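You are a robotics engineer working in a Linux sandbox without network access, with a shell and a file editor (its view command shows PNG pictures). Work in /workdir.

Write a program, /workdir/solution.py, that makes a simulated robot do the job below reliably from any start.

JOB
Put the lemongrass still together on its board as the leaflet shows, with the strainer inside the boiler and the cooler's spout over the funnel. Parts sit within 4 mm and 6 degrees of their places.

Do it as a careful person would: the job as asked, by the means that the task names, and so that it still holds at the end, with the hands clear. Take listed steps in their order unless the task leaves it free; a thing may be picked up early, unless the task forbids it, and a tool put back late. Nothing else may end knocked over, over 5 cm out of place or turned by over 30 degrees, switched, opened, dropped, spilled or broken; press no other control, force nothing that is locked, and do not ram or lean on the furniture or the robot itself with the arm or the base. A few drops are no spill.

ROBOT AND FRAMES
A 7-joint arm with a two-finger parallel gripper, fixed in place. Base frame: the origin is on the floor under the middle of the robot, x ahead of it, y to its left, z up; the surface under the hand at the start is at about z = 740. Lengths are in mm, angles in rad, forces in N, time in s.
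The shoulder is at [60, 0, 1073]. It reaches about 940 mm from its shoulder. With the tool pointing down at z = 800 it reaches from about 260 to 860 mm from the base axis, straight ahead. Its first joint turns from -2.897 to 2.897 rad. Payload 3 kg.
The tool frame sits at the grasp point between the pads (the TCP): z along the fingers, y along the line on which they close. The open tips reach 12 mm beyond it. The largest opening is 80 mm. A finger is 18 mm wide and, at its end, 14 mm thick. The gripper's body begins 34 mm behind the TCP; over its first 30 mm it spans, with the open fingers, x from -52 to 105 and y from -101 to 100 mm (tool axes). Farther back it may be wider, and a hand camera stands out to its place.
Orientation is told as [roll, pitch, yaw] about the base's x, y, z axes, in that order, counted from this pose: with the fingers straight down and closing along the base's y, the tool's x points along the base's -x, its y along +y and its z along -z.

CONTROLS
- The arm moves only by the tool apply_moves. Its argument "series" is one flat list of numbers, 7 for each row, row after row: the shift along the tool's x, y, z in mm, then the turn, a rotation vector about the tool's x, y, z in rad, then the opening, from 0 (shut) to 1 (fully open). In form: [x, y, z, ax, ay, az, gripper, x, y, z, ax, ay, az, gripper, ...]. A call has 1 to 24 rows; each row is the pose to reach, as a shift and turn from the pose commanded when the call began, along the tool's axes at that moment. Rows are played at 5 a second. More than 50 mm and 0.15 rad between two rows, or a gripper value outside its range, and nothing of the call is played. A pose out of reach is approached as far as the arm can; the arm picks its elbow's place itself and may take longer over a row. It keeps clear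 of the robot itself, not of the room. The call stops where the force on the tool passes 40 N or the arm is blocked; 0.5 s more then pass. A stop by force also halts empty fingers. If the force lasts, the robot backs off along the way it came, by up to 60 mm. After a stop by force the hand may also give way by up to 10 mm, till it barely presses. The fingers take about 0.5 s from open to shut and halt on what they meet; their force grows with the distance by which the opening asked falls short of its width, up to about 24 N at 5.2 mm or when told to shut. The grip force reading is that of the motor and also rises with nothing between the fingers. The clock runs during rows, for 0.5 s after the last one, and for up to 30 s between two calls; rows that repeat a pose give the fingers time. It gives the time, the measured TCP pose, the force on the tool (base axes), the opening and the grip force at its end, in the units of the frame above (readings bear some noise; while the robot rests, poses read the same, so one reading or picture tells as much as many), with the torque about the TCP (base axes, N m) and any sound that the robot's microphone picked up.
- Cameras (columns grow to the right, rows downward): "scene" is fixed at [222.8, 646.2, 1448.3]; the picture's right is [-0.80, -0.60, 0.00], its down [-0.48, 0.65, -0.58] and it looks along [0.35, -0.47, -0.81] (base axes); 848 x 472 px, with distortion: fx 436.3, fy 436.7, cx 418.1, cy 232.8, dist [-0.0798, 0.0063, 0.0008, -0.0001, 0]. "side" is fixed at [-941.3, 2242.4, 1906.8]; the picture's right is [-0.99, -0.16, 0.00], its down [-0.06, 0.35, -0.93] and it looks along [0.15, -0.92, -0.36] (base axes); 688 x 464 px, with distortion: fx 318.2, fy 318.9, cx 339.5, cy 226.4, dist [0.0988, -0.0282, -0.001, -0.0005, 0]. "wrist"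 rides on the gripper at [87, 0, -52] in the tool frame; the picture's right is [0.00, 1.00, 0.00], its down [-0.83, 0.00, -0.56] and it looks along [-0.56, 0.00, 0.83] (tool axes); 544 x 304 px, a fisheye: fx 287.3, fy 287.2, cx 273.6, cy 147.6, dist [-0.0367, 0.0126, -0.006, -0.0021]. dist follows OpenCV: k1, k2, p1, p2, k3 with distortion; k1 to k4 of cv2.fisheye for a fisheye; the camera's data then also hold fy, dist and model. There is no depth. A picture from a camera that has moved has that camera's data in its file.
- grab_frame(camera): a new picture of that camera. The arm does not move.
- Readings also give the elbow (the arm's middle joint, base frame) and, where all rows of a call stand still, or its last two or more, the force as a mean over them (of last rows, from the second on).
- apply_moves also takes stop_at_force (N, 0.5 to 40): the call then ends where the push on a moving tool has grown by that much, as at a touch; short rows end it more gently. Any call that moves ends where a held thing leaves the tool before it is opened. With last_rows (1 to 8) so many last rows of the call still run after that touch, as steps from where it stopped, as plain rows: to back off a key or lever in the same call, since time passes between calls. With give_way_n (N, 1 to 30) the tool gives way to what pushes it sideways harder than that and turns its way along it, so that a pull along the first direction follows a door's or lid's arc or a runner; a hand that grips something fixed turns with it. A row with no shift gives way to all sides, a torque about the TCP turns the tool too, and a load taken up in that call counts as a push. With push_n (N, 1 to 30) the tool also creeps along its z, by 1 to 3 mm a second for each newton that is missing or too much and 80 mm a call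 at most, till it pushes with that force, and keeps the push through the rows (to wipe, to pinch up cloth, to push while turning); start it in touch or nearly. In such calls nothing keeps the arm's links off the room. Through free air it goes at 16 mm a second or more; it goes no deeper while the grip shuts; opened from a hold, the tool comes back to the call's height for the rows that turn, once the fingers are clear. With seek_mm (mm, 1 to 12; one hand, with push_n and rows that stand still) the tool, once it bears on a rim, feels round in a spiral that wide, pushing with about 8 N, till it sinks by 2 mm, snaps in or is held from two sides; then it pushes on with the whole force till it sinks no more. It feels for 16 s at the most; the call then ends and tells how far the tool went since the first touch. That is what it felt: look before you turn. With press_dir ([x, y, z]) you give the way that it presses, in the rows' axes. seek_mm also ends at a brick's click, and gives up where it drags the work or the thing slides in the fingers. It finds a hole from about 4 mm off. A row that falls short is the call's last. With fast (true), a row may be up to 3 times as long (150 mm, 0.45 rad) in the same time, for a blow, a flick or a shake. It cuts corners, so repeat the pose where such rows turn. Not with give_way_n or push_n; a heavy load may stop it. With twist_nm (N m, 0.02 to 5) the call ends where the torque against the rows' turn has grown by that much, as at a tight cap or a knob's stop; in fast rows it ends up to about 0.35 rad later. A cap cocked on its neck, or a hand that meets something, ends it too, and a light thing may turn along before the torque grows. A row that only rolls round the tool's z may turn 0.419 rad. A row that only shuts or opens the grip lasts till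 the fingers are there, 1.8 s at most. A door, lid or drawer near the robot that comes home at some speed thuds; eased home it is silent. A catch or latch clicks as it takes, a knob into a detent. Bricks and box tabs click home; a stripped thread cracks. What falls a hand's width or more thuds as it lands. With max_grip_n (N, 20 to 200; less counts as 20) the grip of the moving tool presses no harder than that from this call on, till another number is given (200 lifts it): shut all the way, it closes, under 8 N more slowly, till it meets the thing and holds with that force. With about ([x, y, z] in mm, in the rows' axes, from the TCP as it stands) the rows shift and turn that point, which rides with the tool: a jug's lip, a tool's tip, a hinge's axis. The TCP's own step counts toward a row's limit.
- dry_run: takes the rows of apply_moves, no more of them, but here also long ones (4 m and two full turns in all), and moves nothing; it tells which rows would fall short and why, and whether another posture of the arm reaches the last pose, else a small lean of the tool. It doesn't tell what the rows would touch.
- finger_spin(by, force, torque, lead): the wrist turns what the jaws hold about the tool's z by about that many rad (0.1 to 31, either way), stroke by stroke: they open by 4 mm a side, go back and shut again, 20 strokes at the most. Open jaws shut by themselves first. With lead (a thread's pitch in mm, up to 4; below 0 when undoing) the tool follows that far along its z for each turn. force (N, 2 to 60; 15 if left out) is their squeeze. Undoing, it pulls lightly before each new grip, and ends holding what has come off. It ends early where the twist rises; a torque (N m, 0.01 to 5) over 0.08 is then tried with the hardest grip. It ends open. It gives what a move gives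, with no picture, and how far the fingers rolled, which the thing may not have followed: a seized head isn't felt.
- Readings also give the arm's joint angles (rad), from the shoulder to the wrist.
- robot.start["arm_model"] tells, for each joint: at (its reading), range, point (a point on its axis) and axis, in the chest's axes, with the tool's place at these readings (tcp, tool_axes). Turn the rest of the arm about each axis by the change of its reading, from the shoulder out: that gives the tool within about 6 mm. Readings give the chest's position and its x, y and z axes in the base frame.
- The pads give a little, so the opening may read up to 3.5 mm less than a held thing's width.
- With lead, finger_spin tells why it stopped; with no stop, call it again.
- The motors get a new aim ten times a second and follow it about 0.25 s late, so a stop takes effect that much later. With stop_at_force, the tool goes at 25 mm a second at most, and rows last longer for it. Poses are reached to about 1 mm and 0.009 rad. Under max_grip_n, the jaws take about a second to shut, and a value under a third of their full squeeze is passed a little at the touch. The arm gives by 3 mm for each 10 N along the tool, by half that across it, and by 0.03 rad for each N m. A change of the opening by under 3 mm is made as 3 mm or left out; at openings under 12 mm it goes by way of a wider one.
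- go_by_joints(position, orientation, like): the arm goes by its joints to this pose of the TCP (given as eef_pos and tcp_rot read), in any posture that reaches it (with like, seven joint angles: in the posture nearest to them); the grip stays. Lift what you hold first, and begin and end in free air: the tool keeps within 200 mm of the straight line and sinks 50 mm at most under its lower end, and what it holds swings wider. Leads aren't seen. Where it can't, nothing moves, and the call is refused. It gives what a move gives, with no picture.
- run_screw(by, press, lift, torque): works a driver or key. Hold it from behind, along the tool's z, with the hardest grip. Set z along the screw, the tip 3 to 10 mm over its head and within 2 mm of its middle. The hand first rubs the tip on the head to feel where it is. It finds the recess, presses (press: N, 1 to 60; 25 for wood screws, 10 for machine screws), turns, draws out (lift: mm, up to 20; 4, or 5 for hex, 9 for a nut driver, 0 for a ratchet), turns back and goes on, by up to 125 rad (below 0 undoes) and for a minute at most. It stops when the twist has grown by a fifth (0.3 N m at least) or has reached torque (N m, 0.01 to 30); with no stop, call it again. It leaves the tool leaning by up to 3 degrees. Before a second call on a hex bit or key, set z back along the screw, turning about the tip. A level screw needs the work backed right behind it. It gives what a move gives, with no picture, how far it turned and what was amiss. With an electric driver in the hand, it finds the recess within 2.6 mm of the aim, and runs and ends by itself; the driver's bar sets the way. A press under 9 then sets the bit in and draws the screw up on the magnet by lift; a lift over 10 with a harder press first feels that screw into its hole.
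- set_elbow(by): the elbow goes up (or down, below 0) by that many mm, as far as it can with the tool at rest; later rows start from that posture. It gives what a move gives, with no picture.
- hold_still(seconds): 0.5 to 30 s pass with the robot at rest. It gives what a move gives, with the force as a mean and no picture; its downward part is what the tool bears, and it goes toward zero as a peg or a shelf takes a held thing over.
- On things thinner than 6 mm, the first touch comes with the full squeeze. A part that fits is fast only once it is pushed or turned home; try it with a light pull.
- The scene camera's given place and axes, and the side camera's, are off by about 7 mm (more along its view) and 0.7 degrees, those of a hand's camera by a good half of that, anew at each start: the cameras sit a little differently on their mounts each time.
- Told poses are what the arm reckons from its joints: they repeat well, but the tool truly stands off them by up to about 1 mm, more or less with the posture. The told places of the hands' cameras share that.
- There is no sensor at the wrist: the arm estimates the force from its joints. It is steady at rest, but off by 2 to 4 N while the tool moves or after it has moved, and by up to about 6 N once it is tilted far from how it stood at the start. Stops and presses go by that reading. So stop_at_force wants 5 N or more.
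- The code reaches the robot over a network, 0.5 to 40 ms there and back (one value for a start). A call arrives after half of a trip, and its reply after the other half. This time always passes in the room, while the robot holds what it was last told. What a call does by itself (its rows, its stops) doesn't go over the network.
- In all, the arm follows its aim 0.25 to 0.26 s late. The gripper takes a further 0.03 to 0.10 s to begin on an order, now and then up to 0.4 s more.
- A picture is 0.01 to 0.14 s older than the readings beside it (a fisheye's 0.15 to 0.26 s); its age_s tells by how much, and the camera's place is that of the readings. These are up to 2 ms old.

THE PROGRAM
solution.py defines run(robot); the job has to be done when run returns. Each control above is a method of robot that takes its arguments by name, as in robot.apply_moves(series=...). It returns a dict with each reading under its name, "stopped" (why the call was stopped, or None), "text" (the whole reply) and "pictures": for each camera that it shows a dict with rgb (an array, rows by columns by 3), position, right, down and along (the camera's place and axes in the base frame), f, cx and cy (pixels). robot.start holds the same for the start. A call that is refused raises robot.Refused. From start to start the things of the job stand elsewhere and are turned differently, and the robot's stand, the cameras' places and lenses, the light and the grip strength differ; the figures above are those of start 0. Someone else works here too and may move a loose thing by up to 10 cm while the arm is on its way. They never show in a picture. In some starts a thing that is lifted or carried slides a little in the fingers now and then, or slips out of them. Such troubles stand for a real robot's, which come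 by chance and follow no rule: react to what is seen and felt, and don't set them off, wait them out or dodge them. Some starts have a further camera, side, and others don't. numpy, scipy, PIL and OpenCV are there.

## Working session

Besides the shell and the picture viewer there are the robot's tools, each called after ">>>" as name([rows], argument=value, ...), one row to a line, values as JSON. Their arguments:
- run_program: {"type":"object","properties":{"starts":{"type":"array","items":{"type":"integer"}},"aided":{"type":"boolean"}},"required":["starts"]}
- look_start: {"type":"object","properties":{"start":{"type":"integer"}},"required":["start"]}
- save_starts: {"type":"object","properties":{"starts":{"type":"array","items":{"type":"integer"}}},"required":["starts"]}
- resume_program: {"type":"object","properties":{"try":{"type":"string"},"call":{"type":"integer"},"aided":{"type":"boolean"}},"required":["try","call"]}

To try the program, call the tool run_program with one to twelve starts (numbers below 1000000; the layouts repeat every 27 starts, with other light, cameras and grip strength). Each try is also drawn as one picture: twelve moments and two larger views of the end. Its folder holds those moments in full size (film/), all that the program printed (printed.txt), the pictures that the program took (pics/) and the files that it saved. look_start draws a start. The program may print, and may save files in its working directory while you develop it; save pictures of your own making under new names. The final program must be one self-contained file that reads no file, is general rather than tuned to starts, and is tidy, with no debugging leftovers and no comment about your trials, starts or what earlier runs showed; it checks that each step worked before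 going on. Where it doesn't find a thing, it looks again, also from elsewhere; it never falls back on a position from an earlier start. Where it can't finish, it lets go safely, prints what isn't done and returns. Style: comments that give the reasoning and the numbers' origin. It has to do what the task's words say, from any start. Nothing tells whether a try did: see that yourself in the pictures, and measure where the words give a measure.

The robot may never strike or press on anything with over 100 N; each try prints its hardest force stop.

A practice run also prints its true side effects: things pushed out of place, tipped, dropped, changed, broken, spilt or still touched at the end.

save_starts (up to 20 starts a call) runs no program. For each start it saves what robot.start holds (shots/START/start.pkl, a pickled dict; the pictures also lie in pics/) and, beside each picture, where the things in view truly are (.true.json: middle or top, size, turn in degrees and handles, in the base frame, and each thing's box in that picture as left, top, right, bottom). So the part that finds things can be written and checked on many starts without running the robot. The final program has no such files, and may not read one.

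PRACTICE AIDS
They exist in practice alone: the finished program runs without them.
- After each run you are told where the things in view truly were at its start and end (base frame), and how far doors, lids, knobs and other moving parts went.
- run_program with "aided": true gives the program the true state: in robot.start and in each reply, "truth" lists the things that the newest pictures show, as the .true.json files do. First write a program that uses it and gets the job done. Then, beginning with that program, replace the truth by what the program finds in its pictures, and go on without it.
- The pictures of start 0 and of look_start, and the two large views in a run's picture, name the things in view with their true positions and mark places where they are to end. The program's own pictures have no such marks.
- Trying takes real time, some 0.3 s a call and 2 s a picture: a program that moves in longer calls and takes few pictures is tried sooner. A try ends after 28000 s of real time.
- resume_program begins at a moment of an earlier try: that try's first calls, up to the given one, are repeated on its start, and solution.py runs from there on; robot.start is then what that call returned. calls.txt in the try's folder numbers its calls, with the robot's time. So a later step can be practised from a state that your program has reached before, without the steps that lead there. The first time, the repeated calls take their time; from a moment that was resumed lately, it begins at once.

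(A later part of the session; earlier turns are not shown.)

```bash
cd /workdir && cat src/40_vision.py src/45_find.py
```

```text
# ----------------------------------------------------------------------------
# Pictures of the wrist camera, and fitting shapes to their edges.
# ----------------------------------------------------------------------------

def sample(image, pixels):
    """The image's values at any array of (column, row) places."""
    flat = pixels.reshape(-1, 2).astype(np.float32)
    padded = np.resize(flat, (-(-len(flat) // 512) or 1, 512, 2)) if len(flat) else np.zeros((1, 1, 2), np.float32)
    values = cv2.remap(image, padded, None, cv2.INTER_LINEAR)
    return values.reshape(-1, *image.shape[2:])[:len(flat)].reshape(*pixels.shape[:-1], *image.shape[2:])


class View:
    """One picture.  `mount` is shared by all views: how the camera truly sits."""

    def __init__(self, picture, tool, opening, mount, load=()):
        self.rgb = picture["rgb"].astype(np.float32)
        left, _, right = np.linalg.svd(np.array([picture[k] for k in ("right", "down", "along")]).T)
        self.told = pose(picture["position"], left @ right)
        self.focal = np.array([picture["f"], picture["fy"]])
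        self.centre = np.array([picture["cx"], picture["cy"]])
        self.bend = np.append(np.array(picture["dist"])[::-1], 1.0)
        self.tool, self.mount, self.load = tool, mount, list(load)
        self.free = self.unobstructed(opening)

    @property
    def camera(self):
        return self.told @ self.mount

    def lens(self, local):
        """Pixels of points in the camera's frame (OpenCV's fisheye model)."""
        across = np.hypot(local[..., 0], local[..., 1]) + 1e-9
        angle = np.arctan2(across, local[..., 2])
        reach = angle * np.polyval(self.bend, np.minimum(angle, 1.2) ** 2)
        return local[..., :2] * (reach / across)[..., None] * self.focal + self.centre

    def project(self, points):
        return self.lens(carry(inverse(self.camera), points))

    def rays(self, pixels):
        """Directions in the base frame in which some pixels look."""
        flat = (pixels - self.centre) / self.focal
        angle = reach = np.linalg.norm(flat, axis=1, keepdims=True) + 1e-9
        for _ in range(5):
            angle = reach / np.polyval(self.bend, angle ** 2)
        return np.hstack([flat / reach * np.sin(angle), np.cos(angle)]) @ self.camera[:3, :3].T

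    def unobstructed(self, opening):
        """1 where the picture shows the room, 0 on the fingers and the dark corners."""
        rows, columns = self.rgb.shape[:2]
        free = np.zeros((rows, columns), np.uint8)
        cv2.circle(free, tuple(int(c) for c in self.centre), int(self.focal[0] * 1.0), 1, -1)
        for side in (-1, 1):
            for near, far in zip(FINGER, FINGER[1:]):
                corners = [(x * half, side * (opening / 2 + y), z)
                           for z, half, *ys in (near, far) for x in (-1, 1) for y in ys]
                hull = cv2.convexHull(self.project(carry(self.tool, corners)).astype(np.int32))
                cv2.fillConvexPoly(free, hull, 0)
        return cv2.erode(free, np.ones((7, 7), np.uint8), borderValue=0).astype(np.float32)

    def grain(self):
        """Per pixel, the doubled direction of the edge there, of length up to 1."""
        smooth = cv2.GaussianBlur(self.rgb, (0, 0), 0.7)
        dx, dy = (cv2.Sobel(smooth, cv2.CV_32F, k, 1 - k) / 8 for k in (1, 0))
        xx, yy, xy = (dx * dx).sum(-1), (dy * dy).sum(-1), (dx * dy).sum(-1)
        return np.dstack([xx - yy, 2 * xy]) * (self.free / (xx + yy + 8.0 ** 2))[..., None]

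    def tints(self):
        """Per pixel: blue against red, green against both, and brightness, all as logarithms."""
        red, green, blue = np.log(cv2.GaussianBlur(self.rgb, (0, 0), 0.8) + 8).transpose(2, 0, 1)
        return np.dstack([blue - red, green - (red + blue) / 2, (red + green + blue) / 3])

    def outline(self, shape, place, others=(), pitch=3.0):
        """The shape's visible edge points (own frame), their pixels and normals."""
        eye = carry(inverse(place), self.camera[:3, 3])
        spacing = pitch * np.linalg.norm(eye - shape.middle) / self.focal[0]
        points, directions = shape.edges(eye, spacing)
        world = carry(place, points)
        pixels = self.project(world)
        tangent = self.project(carry(place, points + directions)) - pixels
        keep = (sample(self.free, pixels) > 0.99) & (np.linalg.norm(tangent, axis=1) > 0.3 * pitch / spacing)
        for other, where in [*others, *self.load]:
            if other is shape:
                continue
            back = inverse(where)
            keep[keep] = ~other.hides(carry(back, world[keep]), carry(back, self.camera[:3, 3]), slack=-0.7)
        return points[keep], pixels[keep], unit(tangent[keep][:, ::-1] * [1, -1])

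    def agreement(self, pixels, normals):
        """Near 1 where the picture has an edge with that normal, 0 on average elsewhere."""
        doubled = np.stack([normals[..., 0] ** 2 - normals[..., 1] ** 2, 2 * normals[..., 0] * normals[..., 1]], -1)
        return (sample(self.grain, pixels) * doubled).sum(-1)

    def edge_near(self, pixels, normals, reach):
        """How far along each normal the likeliest edge lies, and how clear it is (0 to 1)."""
        steps = np.arange(-reach - 1.0, reach + 1.01, 0.25)
        across = pixels[:, None] + steps[:, None] * normals[:, None]
        along = normals[:, None, ::-1] * [1, -1]
        colours = sum(sample(self.rgb, across + k * along) for k in (-1, 0, 1)) / 3
        slope = np.linalg.norm(colours[:, 6:] - colours[:, :-6], axis=-1) / 1.5
        before, here, after, steps = slope[:, :-2], slope[:, 1:-1], slope[:, 2:], steps[4:-4]
        merit = np.where((here >= before) & (here > after), np.sqrt(here), 0) * np.exp(-(steps / reach) ** 2)
        best = np.arange(len(pixels)), merit.argmax(1)
        before, here, after = before[best], here[best], after[best]
        fine = 0.125 * (after - before) / np.maximum(2 * here - before - after, 1e-6)
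        return steps[best[1]] + np.clip(fine, -0.2, 0.2), np.clip((here - 5) / 15, 0, 1) * (merit[best] > 0)


class Portrait:
    """All the edges that one picture shows on a thing, to be fitted like a shape from about the same place.

    A held part is so near the camera that its drawn outline, which is a little off, would mislead.
    """

    error = 0.0

    def __init__(self, view, shape, place):
        self.middle = shape.middle
        lines = cv2.Canny(cv2.GaussianBlur(view.rgb, (0, 0), 0.8).astype(np.uint8), 25, 50, L2gradient=True)
        pixels = np.argwhere(lines * view.free > 0)[::2, ::-1].astype(float)
        angle = np.arctan2(*sample(view.grain, pixels).T[::-1]) / 2
        normals = np.column_stack([np.cos(angle), np.sin(angle)])
        pixels += view.edge_near(pixels, normals, 1.0)[0][:, None] * normals
        rays, beside = (view.rays(pixels + k * normals[:, ::-1] * [1, -1]) @ place[:3, :3] for k in (0, 1))
        along = carry(inverse(place), view.camera[:3, 3]) + np.arange(20, 220)[:, None] * rays[:, None]
        room = shape.distance(along).clip(0)
        on = room.min(1) < 1
        self.points, self.directions = along[on, room[on].argmin(1)], unit(beside - rays)[on]

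    def edges(self, eye, spacing):
        return self.points, self.directions


def nudged(matrix, change, pivot):
    """A pose shifted by change[:3] and turned by change[3:] about a pivot, in the base frame."""
    spin = turn(change[3:])
    return pose(pivot + spin @ (matrix[:3, 3] - pivot) + change[:3], spin @ matrix[:3, :3])


def edge_equations(view, shape, place, others, reach, pivot, axes=np.eye(3)):
    """Weighted rows of a least-squares step: by the thing's pose, by the camera's mount, and the gaps."""
    points, pixels, normals = view.outline(shape, place, others)
    world = carry(place, points)
    local = carry(inverse(view.camera), world)
    # An edge counts as met within 0.8 px, or within the shape's own error where that shows larger.
    coarse = np.maximum(1, shape.error * view.focal[0] / np.linalg.norm(local, axis=1) / 0.8)
    gap, clear = view.edge_near(pixels, normals, max(reach, 1.5 * coarse.max(initial=1)))
    by_local = np.stack([((view.lens(local + 0.1 * axis) - pixels) * normals).sum(1) / 0.1 for axis in np.eye(3)], 1)
    by_world = by_local @ view.camera[:3, :3].T
    by_pose = np.hstack([by_world @ axes, np.cross(world - pivot, by_world) @ axes])
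    by_mount = -np.hstack([by_local, np.cross(local, by_local)])
    # Neighbouring points err alike, so a long outline counts for less than its points' number.
    weight = np.sqrt(clear / (1 + (gap / (0.3 * reach * coarse)) ** 2) / (0.4 ** 2 + 0.08 ** 2 * len(gap))) / coarse
    hits = clear * (np.abs(gap) < 0.8 * coarse)
    return by_pose * weight[:, None], by_mount * weight[:, None], gap * weight, hits


def fit(shape, guess, views, freedom, others=(), axes=np.eye(3), reaches=(3, 2, 1.5, 1.5)):
    """Draw a pose to the edges in some views.

    freedom: how far the guess may be off, along and about the three axes.
    Returns the pose and the share of the outline that lies on edges.
    """
    place, total = guess, np.zeros(6)
    prior = np.diag(1 / np.maximum(freedom, 1e-6))
    for reach in reaches:
        pivot = carry(place, shape.middle)
        rows, _, gaps, hits = (np.concatenate(part) for part in zip(
            *(edge_equations(view, shape, place, others, reach, pivot, axes) for view in views)))
        change = np.linalg.lstsq(np.vstack([rows, prior]), np.append(gaps, -prior @ total), rcond=None)[0]
        total += change
        place = nudged(place, np.append(axes @ change[:3], axes @ change[3:]), pivot)
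    return place, hits.sum() / (len(hits) + 10)


def slide(shape, guess, views, span, step, others=(), axes=np.eye(3)[:2]):
    """The shift of a pose, within a span along some axes, that fits the edges best, and its score."""
    line = np.arange(-span, span + 0.01, step)
    shifts = np.stack(np.meshgrid(*[line] * len(axes)), -1).reshape(-1, len(axes))
    score, count = np.zeros(len(shifts)), 0
    for view in views:
        points, _, normals = view.outline(shape, guess, others, pitch=4.0)
        score += view.agreement(view.project(carry(guess, points) + (shifts @ axes)[:, None]), normals).sum(1)
        count += len(points)
    best = score.argmax()
    return shifted(guess, shifts[best] @ axes), score[best] / (count + 10)


def twirl(shape, guess, views, others):
    """The turn of a pose about its own axis that puts most of its outline on edges.

    A fit alone can hide a thin spout behind its body, or settle with its one edge on the other.
    """
    def support(place):
        return sum(view.agreement(*view.outline(shape, place, others)[1:]).sum() for view in views)

    for angles in np.arange(0, 360, 2), np.arange(-1.5, 1.6, 0.5):
        guess = max(guess @ pose(axes=about(2, np.radians(angles))), key=support)
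    return guess


def calibrate(sightings, mount):
    """Find the camera's true seat from things seen in several views; changes mount in place.

    sightings: lists [shape, pose, views, others, freedom]; the poses are improved too.
    """
    total = np.zeros((len(sightings) + 1, 6))
    freedom = np.array([s[4] for s in sightings] + [[4, 4, 4, 0.01, 0.01, 0.01]])  # the maker's tolerance
    prior = np.diag(1 / np.maximum(freedom.ravel(), 1e-6))
    for reach in (5, 4, 3, 2, 1.5, 1.5):
        rows, gaps = [prior], [-prior @ total.ravel()]
        for k, (shape, place, views, others, _) in enumerate(sightings):
            for view in views:
                by_pose, by_mount, gap, _ = edge_equations(view, shape, place, others, reach, place[:3, 3])
                row = np.zeros((len(gap), total.size))
                row[:, 6 * k:6 * k + 6], row[:, -6:] = by_pose, by_mount
                rows.append(row)
                gaps.append(gap)
        change = np.linalg.lstsq(np.vstack(rows), np.concatenate(gaps), rcond=None)[0].reshape(-1, 6)
        total += change
        for sighting, step in zip(sightings, change):
            sighting[1] = nudged(sighting[1], step, sighting[1][:3, 3])
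        mount[:] = mount @ pose(change[-1, :3], turn(change[-1, 3:]))

# ----------------------------------------------------------------------------
# Finding things: patches that are not background propose places, edges confirm them.
# ----------------------------------------------------------------------------

# Middle and spread of the backgrounds' tints, counted from the table's, which takes out the light's colour.
BLUE = (0.0, 0.0, -0.05), (0.06, 0.03, 0.3)
WOOD = (-0.86, -0.03, -0.14), (0.16, 0.025, 0.16)
WOODEN = ("board", "block")
CELL = 5.0
HALF_TURNS = pose(axes=about(2, np.array([0, np.pi])))
# Shares of an outline that lie on edges.  A thing in its place gives 0.45 to 0.85, another thing
# about 0.25, and the bare table under 0.1.
GONE, SEEN, SURE = 0.14, 0.3, 0.42
BETTER = 0.1  # by this much a new pose has to fit better than the known one to be believed


def table_tints(views):
    """The table is the bluest large surface in view."""
    tints = np.vstack([view.tints[view.free > 0][::7] for view in views])
    return np.median(tints[tints[:, 0] > np.percentile(tints[:, 0], 92) - 0.12], axis=0)


def likeness(view, surface, blue):
    """Per pixel, 1 within two spreads of a surface's tints, fading to 0 at three."""
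    middle, spread = np.float32(surface)
    return np.clip(3 - np.linalg.norm((view.tints - blue - middle) / spread, axis=-1), 0, 1)


def covered(view, at):
    """1 where the picture shows one of these things."""
    mask = np.zeros(view.free.shape, np.uint8)
    for name, place in at.items():
        cv2.fillConvexPoly(mask, cv2.convexHull(view.project(carry(place, SHAPES[name].skin)).astype(np.int32)), 1)
    return cv2.dilate(mask, np.ones((5, 5), np.uint8)).astype(np.float32)


@functools.cache
def filling(name):
    """Points spread through a thing."""
    shape = SHAPES[name]
    points = np.random.default_rng(0).uniform(shape.skin.min(0), shape.skin.max(0), (60000, 3))
    return points[shape.distance(points) < 0]


def overlap(name, place, at):
    """The share of a thing that a pose would put well inside other things."""
    points = carry(place, filling(name)[:200])
    return sum(np.mean(SHAPES[other].distance(carry(inverse(at[other]), points)) < -2) for other in at)


def near(name, place, spots, distance):
    return any(np.linalg.norm(carry(place, SHAPES[name].middle) - spot) < distance for spot in spots)


def resting(name, places, level):
    """Poses raised or lowered until the thing touches a level."""
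    lowest = (places[..., 2, :3] @ SHAPES[name].skin.T).min(-1) + places[..., 2, 3]
    return shifted(places, np.multiply.outer(level - lowest, UP))


def stances(name, tumbled):
    """For each way in which a thing may rest on the table or on wood, its poses as it is turned round."""
    if not tumbled:
        return [pose(axes=about(2, np.radians(np.arange(0, 360, 360 if is_round(name) else 6))))]
    # The cooler may lie on any side, the pipe on two; the pipe is thin, so it is turned in finer steps.
    tilts = np.radians(np.arange(15, 181, 15) if is_round(name) else [75, 90, 105])
    rolls = np.radians({"cooler": np.arange(0, 360, 45), "pipe": [90, 270]}.get(name, [0]))
    turns = about(2, np.radians(np.arange(0, 360, 6 if name == "pipe" else 15)))
    found = stances(name, False)
    for tilt, roll in itertools.product(tilts, rolls):
        axes = turns @ about(1, tilt) @ about(2, roll)
        found.append(resting(name, pose(-axes @ SHAPES[name].middle, axes), 0.0))
    return found + [shifted(turned, 18 * UP) for turned in found]


def relief(name, stance, layers, half):
    """Cells (x, y, layer) of a thing's upper surface, and cells as high in a band round it."""
    cells = np.rint(carry(stance, filling(name)) / CELL - [0, 0, 0.5]).astype(int) + [half, half, 0]
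    top = np.full((2 * half + 1, 2 * half + 1), -1, np.float32)
    np.maximum.at(top, tuple(cells[:, :2].T), cells[:, 2].clip(0))
    band = np.where(cv2.dilate(top, np.ones((3, 3))) < 0, cv2.dilate(top, np.ones((7, 7))), -1)
    for heights in (top, band):
        places = np.argwhere((heights >= 0) & (heights < layers))
        places = np.random.default_rng(0).permutation(places)[:100]
        yield np.column_stack([places, heights[tuple(places.T)].astype(int)])


class Space:
    """Cells of the room over a rectangle of the table, and where they fall in some views."""

    def __init__(self, views, blue, frame, half, height):
        self.frame, self.views = frame, views
        lines = [np.arange(0, height + 1, CELL)] + [np.arange(-h, h + 1, CELL) for h in half]
        self.cells = carry(frame, np.stack(np.meshgrid(*lines, indexing="ij"), -1)[..., [1, 2, 0]])
        self.seen = []
        for view in views:
            pixels = view.project(self.cells.reshape(-1, 3)).astype(np.float32)
            inside = np.flatnonzero(sample(view.free, pixels) > 0.99)
            self.seen.append((inside, pixels[inside], likeness(view, BLUE, blue), likeness(view, WOOD, blue)))

    def bare(self, at):
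        """For each cell, the share of the views in which it shows the table or the known things' wood."""
        sums = np.zeros((self.cells[..., 0].size, 2), np.float32)
        for view, (inside, pixels, table, wood) in zip(self.views, self.seen):
            counts = 1 - covered(view, {name: at[name] for name in at if name not in WOODEN})
            bare = np.maximum(table, wood * covered(view, {name: at[name] for name in at if name in WOODEN}))
            sums[inside] += sample(np.dstack([bare * counts, counts]), pixels)
        return ((sums[:, 0] + 0.3) / (sums[:, 1] + 0.5)).reshape(self.cells.shape[:3])

    def propose(self, name, tumbled, at):
        """Scores and poses, the best first: where a thing's top hides the background and its surroundings don't."""
        half = int(np.linalg.norm(SHAPES[name].skin, axis=1).max() / CELL) + 12
        filled = 1 - np.pad(self.bare(at), ((0, 0), (half, half), (half, half)), mode="edge")
        rows, columns = self.cells.shape[1:3]
        found, middles = [], [carry(at[other], SHAPES[other].middle) for other in at if other in PARTS]
        for turns in stances(name, tumbled):
            score = np.zeros((len(turns), rows, columns), np.float32)
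            for k, stance in enumerate(turns):
                for cells, weight in zip(relief(name, stance, len(filled), half), (1.0, -0.8)):
                    score[k] += weight / len(cells) * sum(filled[z, x:x + rows, y:y + columns] for x, y, z in cells)
            peaks = (score == ndimage.maximum_filter(score, 5, mode=("wrap", "nearest", "nearest"))) & (score > 0.1)
            found += [(score[k, x, y], (0, x, y), turns[k]) for k, x, y in np.argwhere(peaks)]
        for score, cell, stance in sorted(found, key=lambda entry: -entry[0]):
            place = pose(self.cells[cell], self.frame[:3, :3]) @ stance
            if overlap(name, place, at) < 0.25 and not near(name, place, middles, 25):  # nor in another's hollow
                yield score, place


def find_table(views, blue):
    """The table top's frame (x along it, y away from the robot) and half its length and depth."""
    space = Space(views, blue, upright(400, 0, TABLE), (1000, 1300), 0)
    labels, _ = ndimage.label(ndimage.binary_opening(space.bare({})[0] > 0.62, iterations=2))
    top = space.cells[0, labels == np.bincount(labels[labels > 0]).argmax(), :2]
    middle, size, angle = cv2.minAreaRect(top.astype(np.float32))
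    yaw = np.radians(angle) + np.pi / 2 * (size[1] > size[0])
    yaw += np.pi * (np.dot(middle, [-np.sin(yaw), np.cos(yaw)]) < 0)
    return upright(*middle, TABLE, yaw), np.array([max(size), min(size)]) / 2


def clearest(views, name, place, others, least=0.0):
    """Up to four views that show most of a thing's outline, and at least that share of the thing."""
    points = carry(place, SHAPES[name].skin[::10])
    shares = [np.mean(sample(view.free, view.project(points)) > 0.99) for view in views]
    sizes = [share / np.linalg.norm(points.mean(0) - view.camera[:3, 3]) for share, view in zip(shares, views)]
    views = [views[k] for k in np.argsort(sizes)[-7:] if shares[k] > least]
    counts = [len(view.outline(SHAPES[name], place, others, pitch=6.0)[0]) for view in views]
    best = np.argsort(counts)[-4:]
    return [views[k] for k in best] if sum(counts[k] for k in best) > 12 + 6 * len(best) else []  # not mere slivers


def confirm(name, guess, views, at, tumbled):
    """Fit a rough pose to the edges; returns the score and the pose."""
    shape, others = SHAPES[name], [(SHAPES[other], at[other]) for other in at]
    views = clearest(views, name, guess, others)
    if not views:
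        return 0.0, guess
    span = 24 if name == "leaflet" else 12
    place, _ = slide(shape, guess, views, span, span / 8, others)
    tipping = 0.15 * tumbled
    freedom = [4, 4, 4 * (name in PARTS), tipping, tipping, 0.15 * (tumbled or not is_round(name))]
    place, score = fit(shape, place, views, freedom, others, reaches=(6, 4, 3, 2, 1.5))
    return score * (overlap(name, place, at) < 0.15 and carry(place, shape.skin)[:, 2].min() > TABLE - 5), place


def settled(name, place, at):
    """A fitted pose without the small errors that the table and a flat foot rule out."""
    if name == "stand" and lean(place) > 2:  # a ring fits as well upside down, and is too squat to land so
        place = place @ pose(2 * SHAPES[name].middle, about(0, np.pi))
    if lean(place) < 0.06:
        place = upright(*place[:3, 3], heading(place))
    down = resting(name, place, TABLE)
    if name not in PARTS or place[2, 3] - down[2, 3] > 10:
        return place
    if "block" in at and overlap(name, down, {"block": at["block"]}) and lean(place) == 0:
        return shifted(down, UP * HOLE_FLOOR)
    on_wood = overlap(name, down, {wood: at[wood] for wood in WOODEN if wood in at})
    return place if on_wood or place[2, 3] - down[2, 3] > 6 else down


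def askew(name, place):
    """A pose and others that are tipped from it by twice as much as a fit can make up for."""
    steps = (0, -0.15, 0.15)
    turns = itertools.product(steps, steps, [0] if is_round(name) else steps) if name in PARTS else [(0, 0, 0)]
    return [nudged(place, np.array([0, 0, 0, *spin]), carry(place, SHAPES[name].middle)) for spin in turns]


def lookalikes(name, place):
    """Other poses of a part that share much of a pose's outline: end over end about its widest band."""
    points = filling(name)
    waist = np.average(points[:, 2], weights=(points[:, :2] ** 2).sum(1))
    flipped = place @ pose((0, 0, 2 * waist), about(0, np.pi))
    return [flipped, place @ HALF_TURNS[1], flipped @ HALF_TURNS[1]] if name == "pipe" else [flipped]


def in_holes(name, at):
    """The poses in which a part could stand in the drilled block, whose outline is the same turned round."""
    if name not in HOLES or "block" not in at:
        return []
    ways = HALF_TURNS[:1 if is_round(name) else 2]
    return [at["block"] @ block @ pose((*HOLES[name], HOLE_FLOOR)) @ way for block in HALF_TURNS for way in ways]


def in_place(name, place, views, at, least=0.0):
    """The score and pose of a fit that may hardly move; NaN if too little of the thing is in view."""
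    others = [(SHAPES[other], at[other]) for other in at]
    views = clearest(views, name, place, others, least)
    return fit(SHAPES[name], place, views, [1, 1, 0, 0, 0, 0], others, reaches=(3, 2, 1.5))[::-1] if views else (np.nan, place)


def find(name, space, at, tumbled=False, guesses=(), barred=()):
    """The score and pose of a thing's best fit among some guesses and the places that a space proposes.

    barred: spots that have been looked at closely before.
    """
    def merit(entry):
        return entry[1] * (1 + entry[0])

    proposed = (entry for entry in space.propose(name, tumbled, at) if not near(name, entry[1], barred, 40))
    fits = [(likely, *confirm(name, guess, space.views, at, tumbled))
            for likely, guess in [*((0.7, guess) for guess in guesses), *itertools.islice(proposed, 40 if tumbled else 8)]]
    # Copper and brass hardly stand out against the block's wood, so its holes are tried as they are.
    fits += [(0.7, *found) for place in in_holes(name, at) if (found := in_place(name, place, space.views, at))[0] > SURE]
    if tumbled:  # with all six ways free, one fit seldom goes the whole way
        fits += [(likely, *confirm(name, guess, space.views, at, True)) for likely, _, place in sorted(fits, key=merit)[-3:]
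                 for guess in (place, *lookalikes(name, place))]
    return max(fits, key=merit, default=(0, 0.0, None))[1:]
```

```bash
cd /workdir && cat src/50_arm.py src/60_plan.py
```

```text
# ----------------------------------------------------------------------------
# The arm: where it reaches, what room it needs, and moving it.
# ----------------------------------------------------------------------------

# From robot.start["arm_model"]: the links' lengths, and the wrist's place behind and beside the TCP.
SHOULDER = np.array([60.0, 0.0, 1073.0])
UPPER_ARM, FOREARM, WRIST_BACK, WRIST_ASIDE = 326.6, 392.8, 207.0, 88.0
FOREARM_KINK = 0.21                   # between the forearm's own axis and the line from elbow to wrist
MAST = np.array([-138.0, 180.0])      # the pole on the robot's stand; the elbow is stopped 115 mm from it
HANGING = np.diag([-1.0, 1.0, -1.0])  # the tool's axes at zero roll, pitch and yaw
CAMERA_AT, CAMERA_ALONG = np.array([87.0, 0, -52]), unit(np.array([-0.56, 0, 0.83]))  # in the tool's frame

Posture = collections.namedtuple("Posture", "elbow wrist left roll spare")


def tool_axes(roll, pitch, yaw):
    return about(2, yaw) @ about(1, pitch) @ about(0, roll) @ HANGING


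def tool_angles(tool):
    return Rotation.from_matrix(tool[:3, :3] @ HANGING).as_euler("xyz")


def posture(tools):
    """Roughly how the arm stands for a stack of tool poses; spare is below 0 where it should not go."""
    along = tools[:, :3, 2]
    flange = tools[:, :3, 3] - SHOULDER - WRIST_BACK * along
    aside = unit(flange - dot(flange, along)[:, None] * along)
    wrist = flange - WRIST_ASIDE * aside
    span, way = np.linalg.norm(wrist, axis=1), unit(wrist)
    # The arm's plane settles between the upright one and the one that holds the tool's axis.
    left = unit(np.cross(aside, along) + unit(np.cross(UP, way)))
    corner = np.arccos(np.clip((span ** 2 + FOREARM ** 2 - UPPER_ARM ** 2) / (2 * span * FOREARM), -1, 1))
    elbow = wrist + FOREARM * (np.sin(corner)[:, None] * np.cross(way, left) - np.cos(corner)[:, None] * way)
    bend = np.arctan2(dot(way, aside), dot(way, along)) - corner - FOREARM_KINK
    roll = wrap(np.arctan2(dot(aside, tools[:, :3, 1]), -dot(aside, tools[:, :3, 0])) + np.pi / 4) - np.pi / 4
    # The true limits are a span of 212 to 719 mm, a bend from -0.58 and a roll of -3.65 to 2.08.
    from_mast = np.linalg.norm((SHOULDER + elbow)[:, :2] - MAST, axis=1)
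    spare = np.min([(712 - span) / 80, (span - 235) / 120, bend, roll + 3.45, 1.88 - roll, (from_mast - 130) / 60], axis=0)
    return Posture(SHOULDER + elbow, SHOULDER + wrist, left, roll, spare)


def straight(start, end, count=40):
    share = np.linspace(0, 1, count)[:, None]
    spin = Rotation.from_matrix(end[:3, :3] @ start[:3, :3].T).as_rotvec()
    return pose(start[:3, 3] + share * (end - start)[:3, 3], turn(share * spin) @ start[:3, :3])


def swung(start, end, count=60):
    """A way round the shoulder on which the last joint turns evenly, so that it stays in range."""
    ends = []
    for tool, last_joint in zip((start, end), posture(np.array([start, end])).roll):
        x, y, z = tool[:3, 3] - WRIST_BACK * tool[:3, 2] - SHOULDER
        roll, pitch, yaw = tool_angles(tool)
        guess = np.arctan2(y, x) - last_joint
        ends.append([np.arctan2(y, x), np.hypot(x, y), z, roll, pitch, guess + wrap(yaw - guess)])
    bearing, radius, height, *angles = np.linspace(*ends, count).T
    axes = tool_axes(*angles)
    flange = SHOULDER + np.stack([radius * np.cos(bearing), radius * np.sin(bearing), height], 1)
    return pose(flange + WRIST_BACK * axes[:, :, 2], axes)


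def outward(bearing, radius, height, pitch=0.0):
    """A tool pose that faces away from the shoulder."""
    return pose((SHOULDER[0] + radius * np.cos(bearing), radius * np.sin(bearing), height), tool_axes(0, pitch, bearing))


def balls(low, high, radius):
    """Balls (x, y, z, radius) that fill a box."""
    lines = [np.linspace(a + radius, b - radius, int(np.ceil((b - a - 2 * radius) / (1.3 * radius))) + 1)
             if b - a > 2 * radius else [(a + b) / 2] for a, b in zip(low, high)]
    return np.stack(np.meshgrid(*lines, [radius]), -1).reshape(-1, 4)


# The hand in the tool's frame, measured from pictures of it.
HAND_BALLS = np.vstack([
    balls((-22, -102, -52), (22, 102, -34), 9),     # the body's face
    balls((-28, -102, -85), (28, 102, -50), 17),
    balls((-32, -104, -125), (32, 104, -70), 27),
    balls((-56, -18, -86), (-28, 18, -45), 10),     # the box on its back
    balls((78, -18, -88), (115, 18, -49), 10),      # the camera
    balls((30, -14, -104), (90, 14, -68), 14),      # and its stalk
    balls((-70, -70, -160), (70, 70, -112), 24),    # the flange
    balls((-50, -50, -300), (50, 50, -130), 50)])


def finger_balls(opening):
    sections = np.vstack([np.linspace(a, b, count, endpoint=False)
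                          for a, b, count in zip(FINGER, FINGER[1:], (4, 1, 2))] + [FINGER[-1]])
    return np.array([(x * half, side * (opening / 2 + y), z, 0) for z, half, inner, outer in sections
                     for x in (-1, 0, 1) for y in np.linspace(inner, outer, 4 if z > 10 else 2) for side in (-1, 1)])


def skin_balls(name):
    return np.insert(SHAPES[name].skin[::3], 3, 0, axis=1)


def gaps(centres, radii, things):
    """For each row of balls, the least distance to things (shape, pose), as far as it is under 40 mm."""
    least = np.full(centres.shape[:-1], 40.0)
    radii = np.broadcast_to(radii, least.shape)
    middles = centres.mean(-2)
    spread = (np.linalg.norm(centres - middles[..., None, :], axis=-1) + radii).max(-1, initial=0)
    for shape, place in things:
        middle = carry(place, shape.middle)
        near = np.zeros(least.shape, bool)
        rows = np.linalg.norm(middles - middle, axis=-1) < spread + shape.radius + 40
        near[rows] = ((centres[rows] - middle) ** 2).sum(-1) < (shape.radius + radii[rows] + 40) ** 2
        if near.any():
            least[near] = np.minimum(least[near], shape.distance(carry(inverse(place), centres[near])) - radii[near])
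    return least.min(-1)


def riding_gaps(tools, riders, things):
    """Gaps of balls that ride with each of a stack of poses; a few hundred at a time, to spare memory."""
    return np.concatenate([gaps(riders[:, :3] @ some[:, :3, :3].transpose(0, 2, 1) + some[:, None, :3, 3], riders[:, 3], things)
                           for some in np.array_split(tools, len(tools) // 300 + 1)])


def arm_gaps(tools, things):
    """Gaps of the hand's body, the wrist and the forearm, whose flank runs along its left."""
    arm = posture(tools)
    forearm = np.linspace(arm.elbow, arm.wrist, 8, axis=1)
    flank = forearm[:, 4:] + 70 * arm.left[:, None]
    return np.minimum(riding_gaps(tools, HAND_BALLS, things), gaps(np.hstack([forearm, flank]), 62.0, things))


class Arm:
    """Plays paths of tool poses, and keeps the newest readings."""

    def __init__(self, robot):
        self.robot, self.opening = robot, 80.0
        self.read(robot.start)

    def read(self, reply):
        self.tool = pose(reply["eef_pos"], tool_axes(*reply["tcp_rot"]))
        self.width, self.joints = reply["width"], np.array(reply["joint angles"])
        self.force, self.stopped = np.array(reply["contact_force"]), reply["stopped"]

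    def play(self, tools, openings=None, **options):
        """One call.  Its rows count from the measured pose, which also makes up for a steady sag."""
        steps = inverse(self.tool) @ tools
        openings = np.full(len(steps), self.opening) if openings is None else openings
        rows = np.column_stack([steps[:, :3, 3], Rotation.from_matrix(steps[:, :3, :3]).as_rotvec(), openings / 80])
        self.read(self.robot.apply_moves(series=rows.ravel().tolist(), **options))
        off, turned = apart(self.tool, tools[-1])
        return not self.stopped and off < 4 and turned < 0.04

    def follow(self, path, stride=28.0, **options):
        """Go along a path, easing in and out so that nothing held is jerked; True if it got there."""
        lengths, angles = apart(path[1:], path[:-1])
        progress = np.append(0, np.cumsum(np.maximum(lengths / stride, angles / 0.08) + 1e-6))
        calls = int(progress[-1] // 21) + 1
        share = np.linspace(0, 1, int(progress[-1] / calls) + 3)[1:]
        eased = np.append(share * share * (3 - 2 * share), 1.0)  # the last row twice, to settle
        for call in range(calls):
            marks = np.minimum((call + eased) / calls * progress[-1], progress[-1])
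            places = np.stack([np.interp(marks, progress, line) for line in path[:, :3, 3].T], 1)
            axes = Slerp(progress, Rotation.from_matrix(path[:, :3, :3]))(marks).as_matrix()
            rows = pose(places, axes)
            if not self.play(rows, **options) and not self.catch_up(rows[-1]):
                return False
        return True

    def catch_up(self, tool):
        """Close the small gap that a changing sag can leave at the end of a call."""
        distance, angle = apart(self.tool, tool)
        return not self.stopped and distance < 15 and angle < 0.12 and self.play(straight(self.tool, tool, 4)[[1, 2, 3, 3]])

    def slide_to(self, tool, **options):
        return self.follow(straight(self.tool, tool), **options)

    def creep_to(self, tool, stride, force):
        """Go slowly and stop at a touch; True if there was none."""
        while True:
            rows = int(apart(self.tool, tool)[0] / stride) + 1
            if not self.play(straight(self.tool, tool, rows + 1)[1:25], stop_at_force=force):
                return False
            if rows <= 24:
                return True

    def set_fingers(self, opening):
        self.opening = float(np.clip(opening, 0, 80))
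        self.play(np.array([self.tool] * 3))

    def shut_on(self, width):
        """Close in steps of 4 mm, since at full speed the finger that arrives first strikes a blow."""
        openings = np.append(np.arange(self.opening - 4, width - 4, -4).clip(0), [0, 0, 0])
        self.opening = 0.0
        self.play(np.array([self.tool] * len(openings)), openings)

    def wound_up(self):
        """With the upper arm near upright, joints 1 and 3 turn against each other until one runs out."""
        return abs(self.joints[2]) > 0.5

    def unwind(self):
        """Bring joint 3 back to its middle; the hand has to be in free air."""
        x, y, _ = self.tool[:3, 3] - WRIST_BACK * self.tool[:3, 2] - SHOULDER
        like = np.array([np.arctan2(y, x), self.joints[1], 0, self.joints[3], 0, *self.joints[5:]])
        self.read(self.robot.go_by_joints(position=self.tool[:3, 3].tolist(),
                                          orientation=tool_angles(self.tool).tolist(), like=like.tolist()))

# ----------------------------------------------------------------------------
# Choosing grips and ways.  Costs are plain numbers: about 3 is easy, 10 barely does.
# ----------------------------------------------------------------------------

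SPINS = pose(axes=about(2, np.radians(np.arange(0, 360, 15))))
STANDOFF = 80.0  # from this far back the camera looks straight at what the fingers will take
LIFT = 25.0      # draws a stem out of the drilled block with room to spare
ROOM = 20.0      # kept round the hand and its load on their way
# Where on the pads (tool x, z) the middle of a hold may lie: the deeper, the farther a part can slide.
PAD_SPOTS = [(0, -2), (0, 2.5), (0, 4.5), (0, 6.5), (0, 8), (-4, 2.5), (4, 2.5), (-4, 8), (4, 8)]

# cost: of taking and of leaving.  place: the part's pose.  tool: the tool's pose in the part's frame.
Grip = collections.namedtuple("Grip", "cost place tool width opening")
NO_GRIP = Grip(np.inf, None, None, 0, 0)


def backed(tools, distance):
    return tools @ pose((0, 0, -distance))


def spun(name, place):
    """A pose and those that are the same to a round part, one of them with its y axis level."""
    if not is_round(name):
        return place[None]
    bearing = np.arctan2(place[1, 2], place[0, 2]) if lean(place) > 0.01 else heading(place)
    return pose(place[:3, 3], about(2, bearing) @ about(1, lean(place))) @ SPINS


@functools.cache
def grips(name, spare):
    """For each hold, the tool's poses (in the part's frame) in which only the pads touch, and their costs."""
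    found, part = [], [(SHAPES[name], np.eye(4))]
    leans = pose(axes=tool_axes(0, np.radians(np.arange(-140, 141, 10)), 0))
    spots = np.insert(np.array(PAD_SPOTS, float), 1, 0, axis=1)
    for frame, width, worse, exact in PARTS[name].holds:
        tools = frame @ SPINS[:1 if is_round(name) else None, None, None] @ leans[:, None] @ pose(-spots)
        cost = np.broadcast_to(worse + (spots[:, 2] + 2 + abs(spots[:, 0])) / 5, tools.shape[:3])
        # The pads' flat ends some 4 mm behind the TCP; a band that lies across them there is rolled out.
        firm = np.broadcast_to((abs(leans[:, 2, 2, None]) > 0.8) | (spots[:, 2] > 0), cost.shape)
        tools, cost, opening = tools[firm], cost[firm], min(width + 2 * spare, 80)
        hand = np.vstack([finger_balls(opening), HAND_BALLS])
        for riders, back in (finger_balls(width + 6), 0), (hand, 0), (hand, 13), (hand, 30):
            clear = riding_gaps(backed(tools, back), riders, part) > 1.4
            tools, cost = tools[clear], cost[clear]
        found.append((tools, cost, width, opening, exact))
    return found


def stretch(tools, rise):
    """The cost of tool poses for the arm alone: infinite out of reach, and growing with the tool's lean."""
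    flat = tools.reshape(-1, 4, 4)
    slant = np.pi - lean(flat)
    cost, fair = np.full(len(flat), np.inf), slant < 1.45
    spare = np.min([posture(station).spare for station in
                    (flat[fair], backed(flat[fair], STANDOFF), shifted(flat[fair], UP * rise))], axis=0)
    cost[fair] = np.where(spare < 0, np.inf, 2 * np.exp(-abs(spare) / 0.15) + 2 * slant[fair])
    return cost.reshape(tools.shape[:-2])


def strain(places, grip, opening, rise, things, failed):
    """The cost of taking or leaving a part at poses; infinite where it won't do.

    The hand comes and goes along its own axis when empty, and straight up or down by `rise` when loaded.
    Poses like those in `failed` cost more, so that a second try differs from the first.
    """
    tools = places @ grip
    cost, fingers = stretch(tools, rise), finger_balls(opening)
    for distance, angle in (apart(tools, tool) for tool in failed):
        cost += 3 * np.exp(-(distance / 100) ** 2 - (angle / 0.4) ** 2)
    tight = np.zeros(cost.shape)
    for station in (tools, backed(tools, STANDOFF / 3), backed(tools, STANDOFF), shifted(tools, UP * rise)):
        alive = np.isfinite(cost + tight)
        body, tips = arm_gaps(station[alive], things), riding_gaps(station[alive], fingers, things)
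        tight[alive] = np.maximum(tight[alive], np.where((body < 3) | (tips < 1), np.inf,
                                                         6 * np.exp(-abs(body) / 10) + 3 * np.exp(-abs(tips) / 4)))
    alive = np.isfinite(cost + tight)
    eyes = (tools @ pose(CAMERA_AT))[alive][:, :3, 3]
    feet = np.broadcast_to(places, tools.shape)[alive][:, :3, 3]
    sight = gaps(np.linspace(eyes, feet, 20, axis=1)[:, :-2] + UP * rise, 0.0, things)
    tight[alive] += np.clip(1 - sight / 15, 0, 1.5) * 4  # the camera has to see where the part's foot goes
    return cost + tight


def best_grip(name, places, goals, things, failed=(), spare=9.0, for_seat=False):
    """The grip that suits best both for taking a part at one of some poses and for leaving it at one of some goals.

    spare: between each open finger and the part; 9 mm is more than a first look is ever off.
    """
    rise, best = PARTS[name].rise, NO_GRIP
    for tools, own, width, opening, exact in grips(name, spare):
        if for_seat and not exact:
            continue
        bound = own + np.min([stretch(place @ tools, LIFT) for place in places], axis=0)
        fair = np.isfinite(bound)
        bound[fair] += np.min([stretch(goal @ tools[fair], rise) for goal in goals], axis=0)
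        order = np.argsort(bound)
        for batch in np.array_split(order, len(order) * (len(places) + len(goals)) // 200 + 1):
            batch = batch[bound[batch] < best.cost - 0.3]  # the easiest first, till none can beat the best
            if not len(batch):
                continue
            taking = strain(places, tools[batch, None], opening, LIFT, things, failed)
            cost = own[batch] + taking.min(1)
            fair = cost < best.cost
            cost[fair] += strain(goals, tools[batch[fair], None], opening, rise, things, failed).min(1)
            k = cost.argmin()
            if cost[k] < best.cost:
                best = Grip(cost[k], places[taking[k].argmin()], tools[batch[k]], width, opening)
    return best


def route(start, end, riders, things, risk=None):
    """Legs of a way between two poses that keeps the arm and what rides with it clear; or None.

    With a load, `risk` tells what dropping it would cost along a path, and the way stays as low as it can.
    """
    def room(path, among=things):
        return np.minimum(arm_gaps(path, among), riding_gaps(path, riders, among))

    def effort(path):
        lengths, angles = apart(path[1:], path[:-1])
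        return (np.maximum(lengths, 250 * angles) * (risk(path[1:]) if risk else 1)).sum()

    def harmless(leg):  # out of a tight spot, or into one, it gets no tighter
        rooms = [room(leg, [thing for thing in things if (thing[0] is Beyond) == flat]) for flat in (True, False)]
        spare = posture(leg).spare
        return all(clear.min() > min(clear[0], ROOM) - 4 for clear in rooms) and spare.min() > min(spare[0], 0) - 0.05

    def over(ground):
        """The lowest path with room above a line of poses, climbing by 2 in 1 at the most."""
        along = np.append(0, np.cumsum(np.linalg.norm(np.diff(ground[:, :2, 3], axis=0), axis=1) + 1))
        path = ground.copy()
        for _ in range(40):
            path[:, 2, 3] = (path[:, 2, 3] - 2 * abs(along - along[:, None])).max(1)
            lack = ROOM - room(path)
            if lack.max() <= 0:
                return path if posture(path).spare.min() > -0.05 else None
            path[lack > 0, 2, 3] += np.minimum(lack[lack > 0] + 4, 40)
        return None

    @functools.cache
    def way_out(which, pull):
        """The leg from an end of the way to the roomiest pose beside it, from under what overhangs."""
        tool = (start, end)[which]
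        shifts = np.vstack([SPINS[::2, :3, 0] + rise * UP for rise in (0, 0.5)]) * pull
        legs = [leg for beside in shifted(tool, shifts) if harmless(leg := straight(tool, beside, 12))] if pull else []
        return max(legs, default=tool[None], key=lambda leg: 20 * min(posture(leg).spare[-1], 0.5)
                   + room(shifted(leg[-1], np.outer((0, 40, 80, 120), UP))).min())

    for pulls in (0, 0), (60, 0), (0, 60), (60, 60), (150, 0), (0, 150), (150, 150):
        first, last = way_out(0, pulls[0]), way_out(1, pulls[1])
        distance, angle = apart(first[-1], last[-1])
        middle = swung(first[-1], last[-1], int(distance / 15 + angle / 0.12) + 4)
        if risk:
            middle[1:-1, 2, 3] = TABLE + ROOM - (middle[1:-1, 2, :3] @ riders[:, :3].T).min(1)
        side = np.outer(np.sin(np.linspace(0, np.pi, len(middle))), unit(np.cross(UP, (last[-1] - first[-1])[:3, 3])))
        ways = []
        for bulge in (0, 60, -60, 130, -130, 210, -210):
            path = over(shifted(middle, bulge * side)) if abs(bulge) <= distance and (risk or not ways) else None
            if path is not None:
                up, down = straight(first[-1], path[0], 15), straight(last[-1], path[-1], 15)
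                if harmless(up) and harmless(down):
                    ways.append([first, up, path, down[::-1], last[::-1]])
        if ways:
            legs = min(ways, key=lambda legs: effort(np.vstack(legs)))
            return [leg for leg in legs if max(apart(leg, leg[0])[0].max(), 50 * apart(leg[0], leg[-1])[1]) > 0.5]
    return None
```

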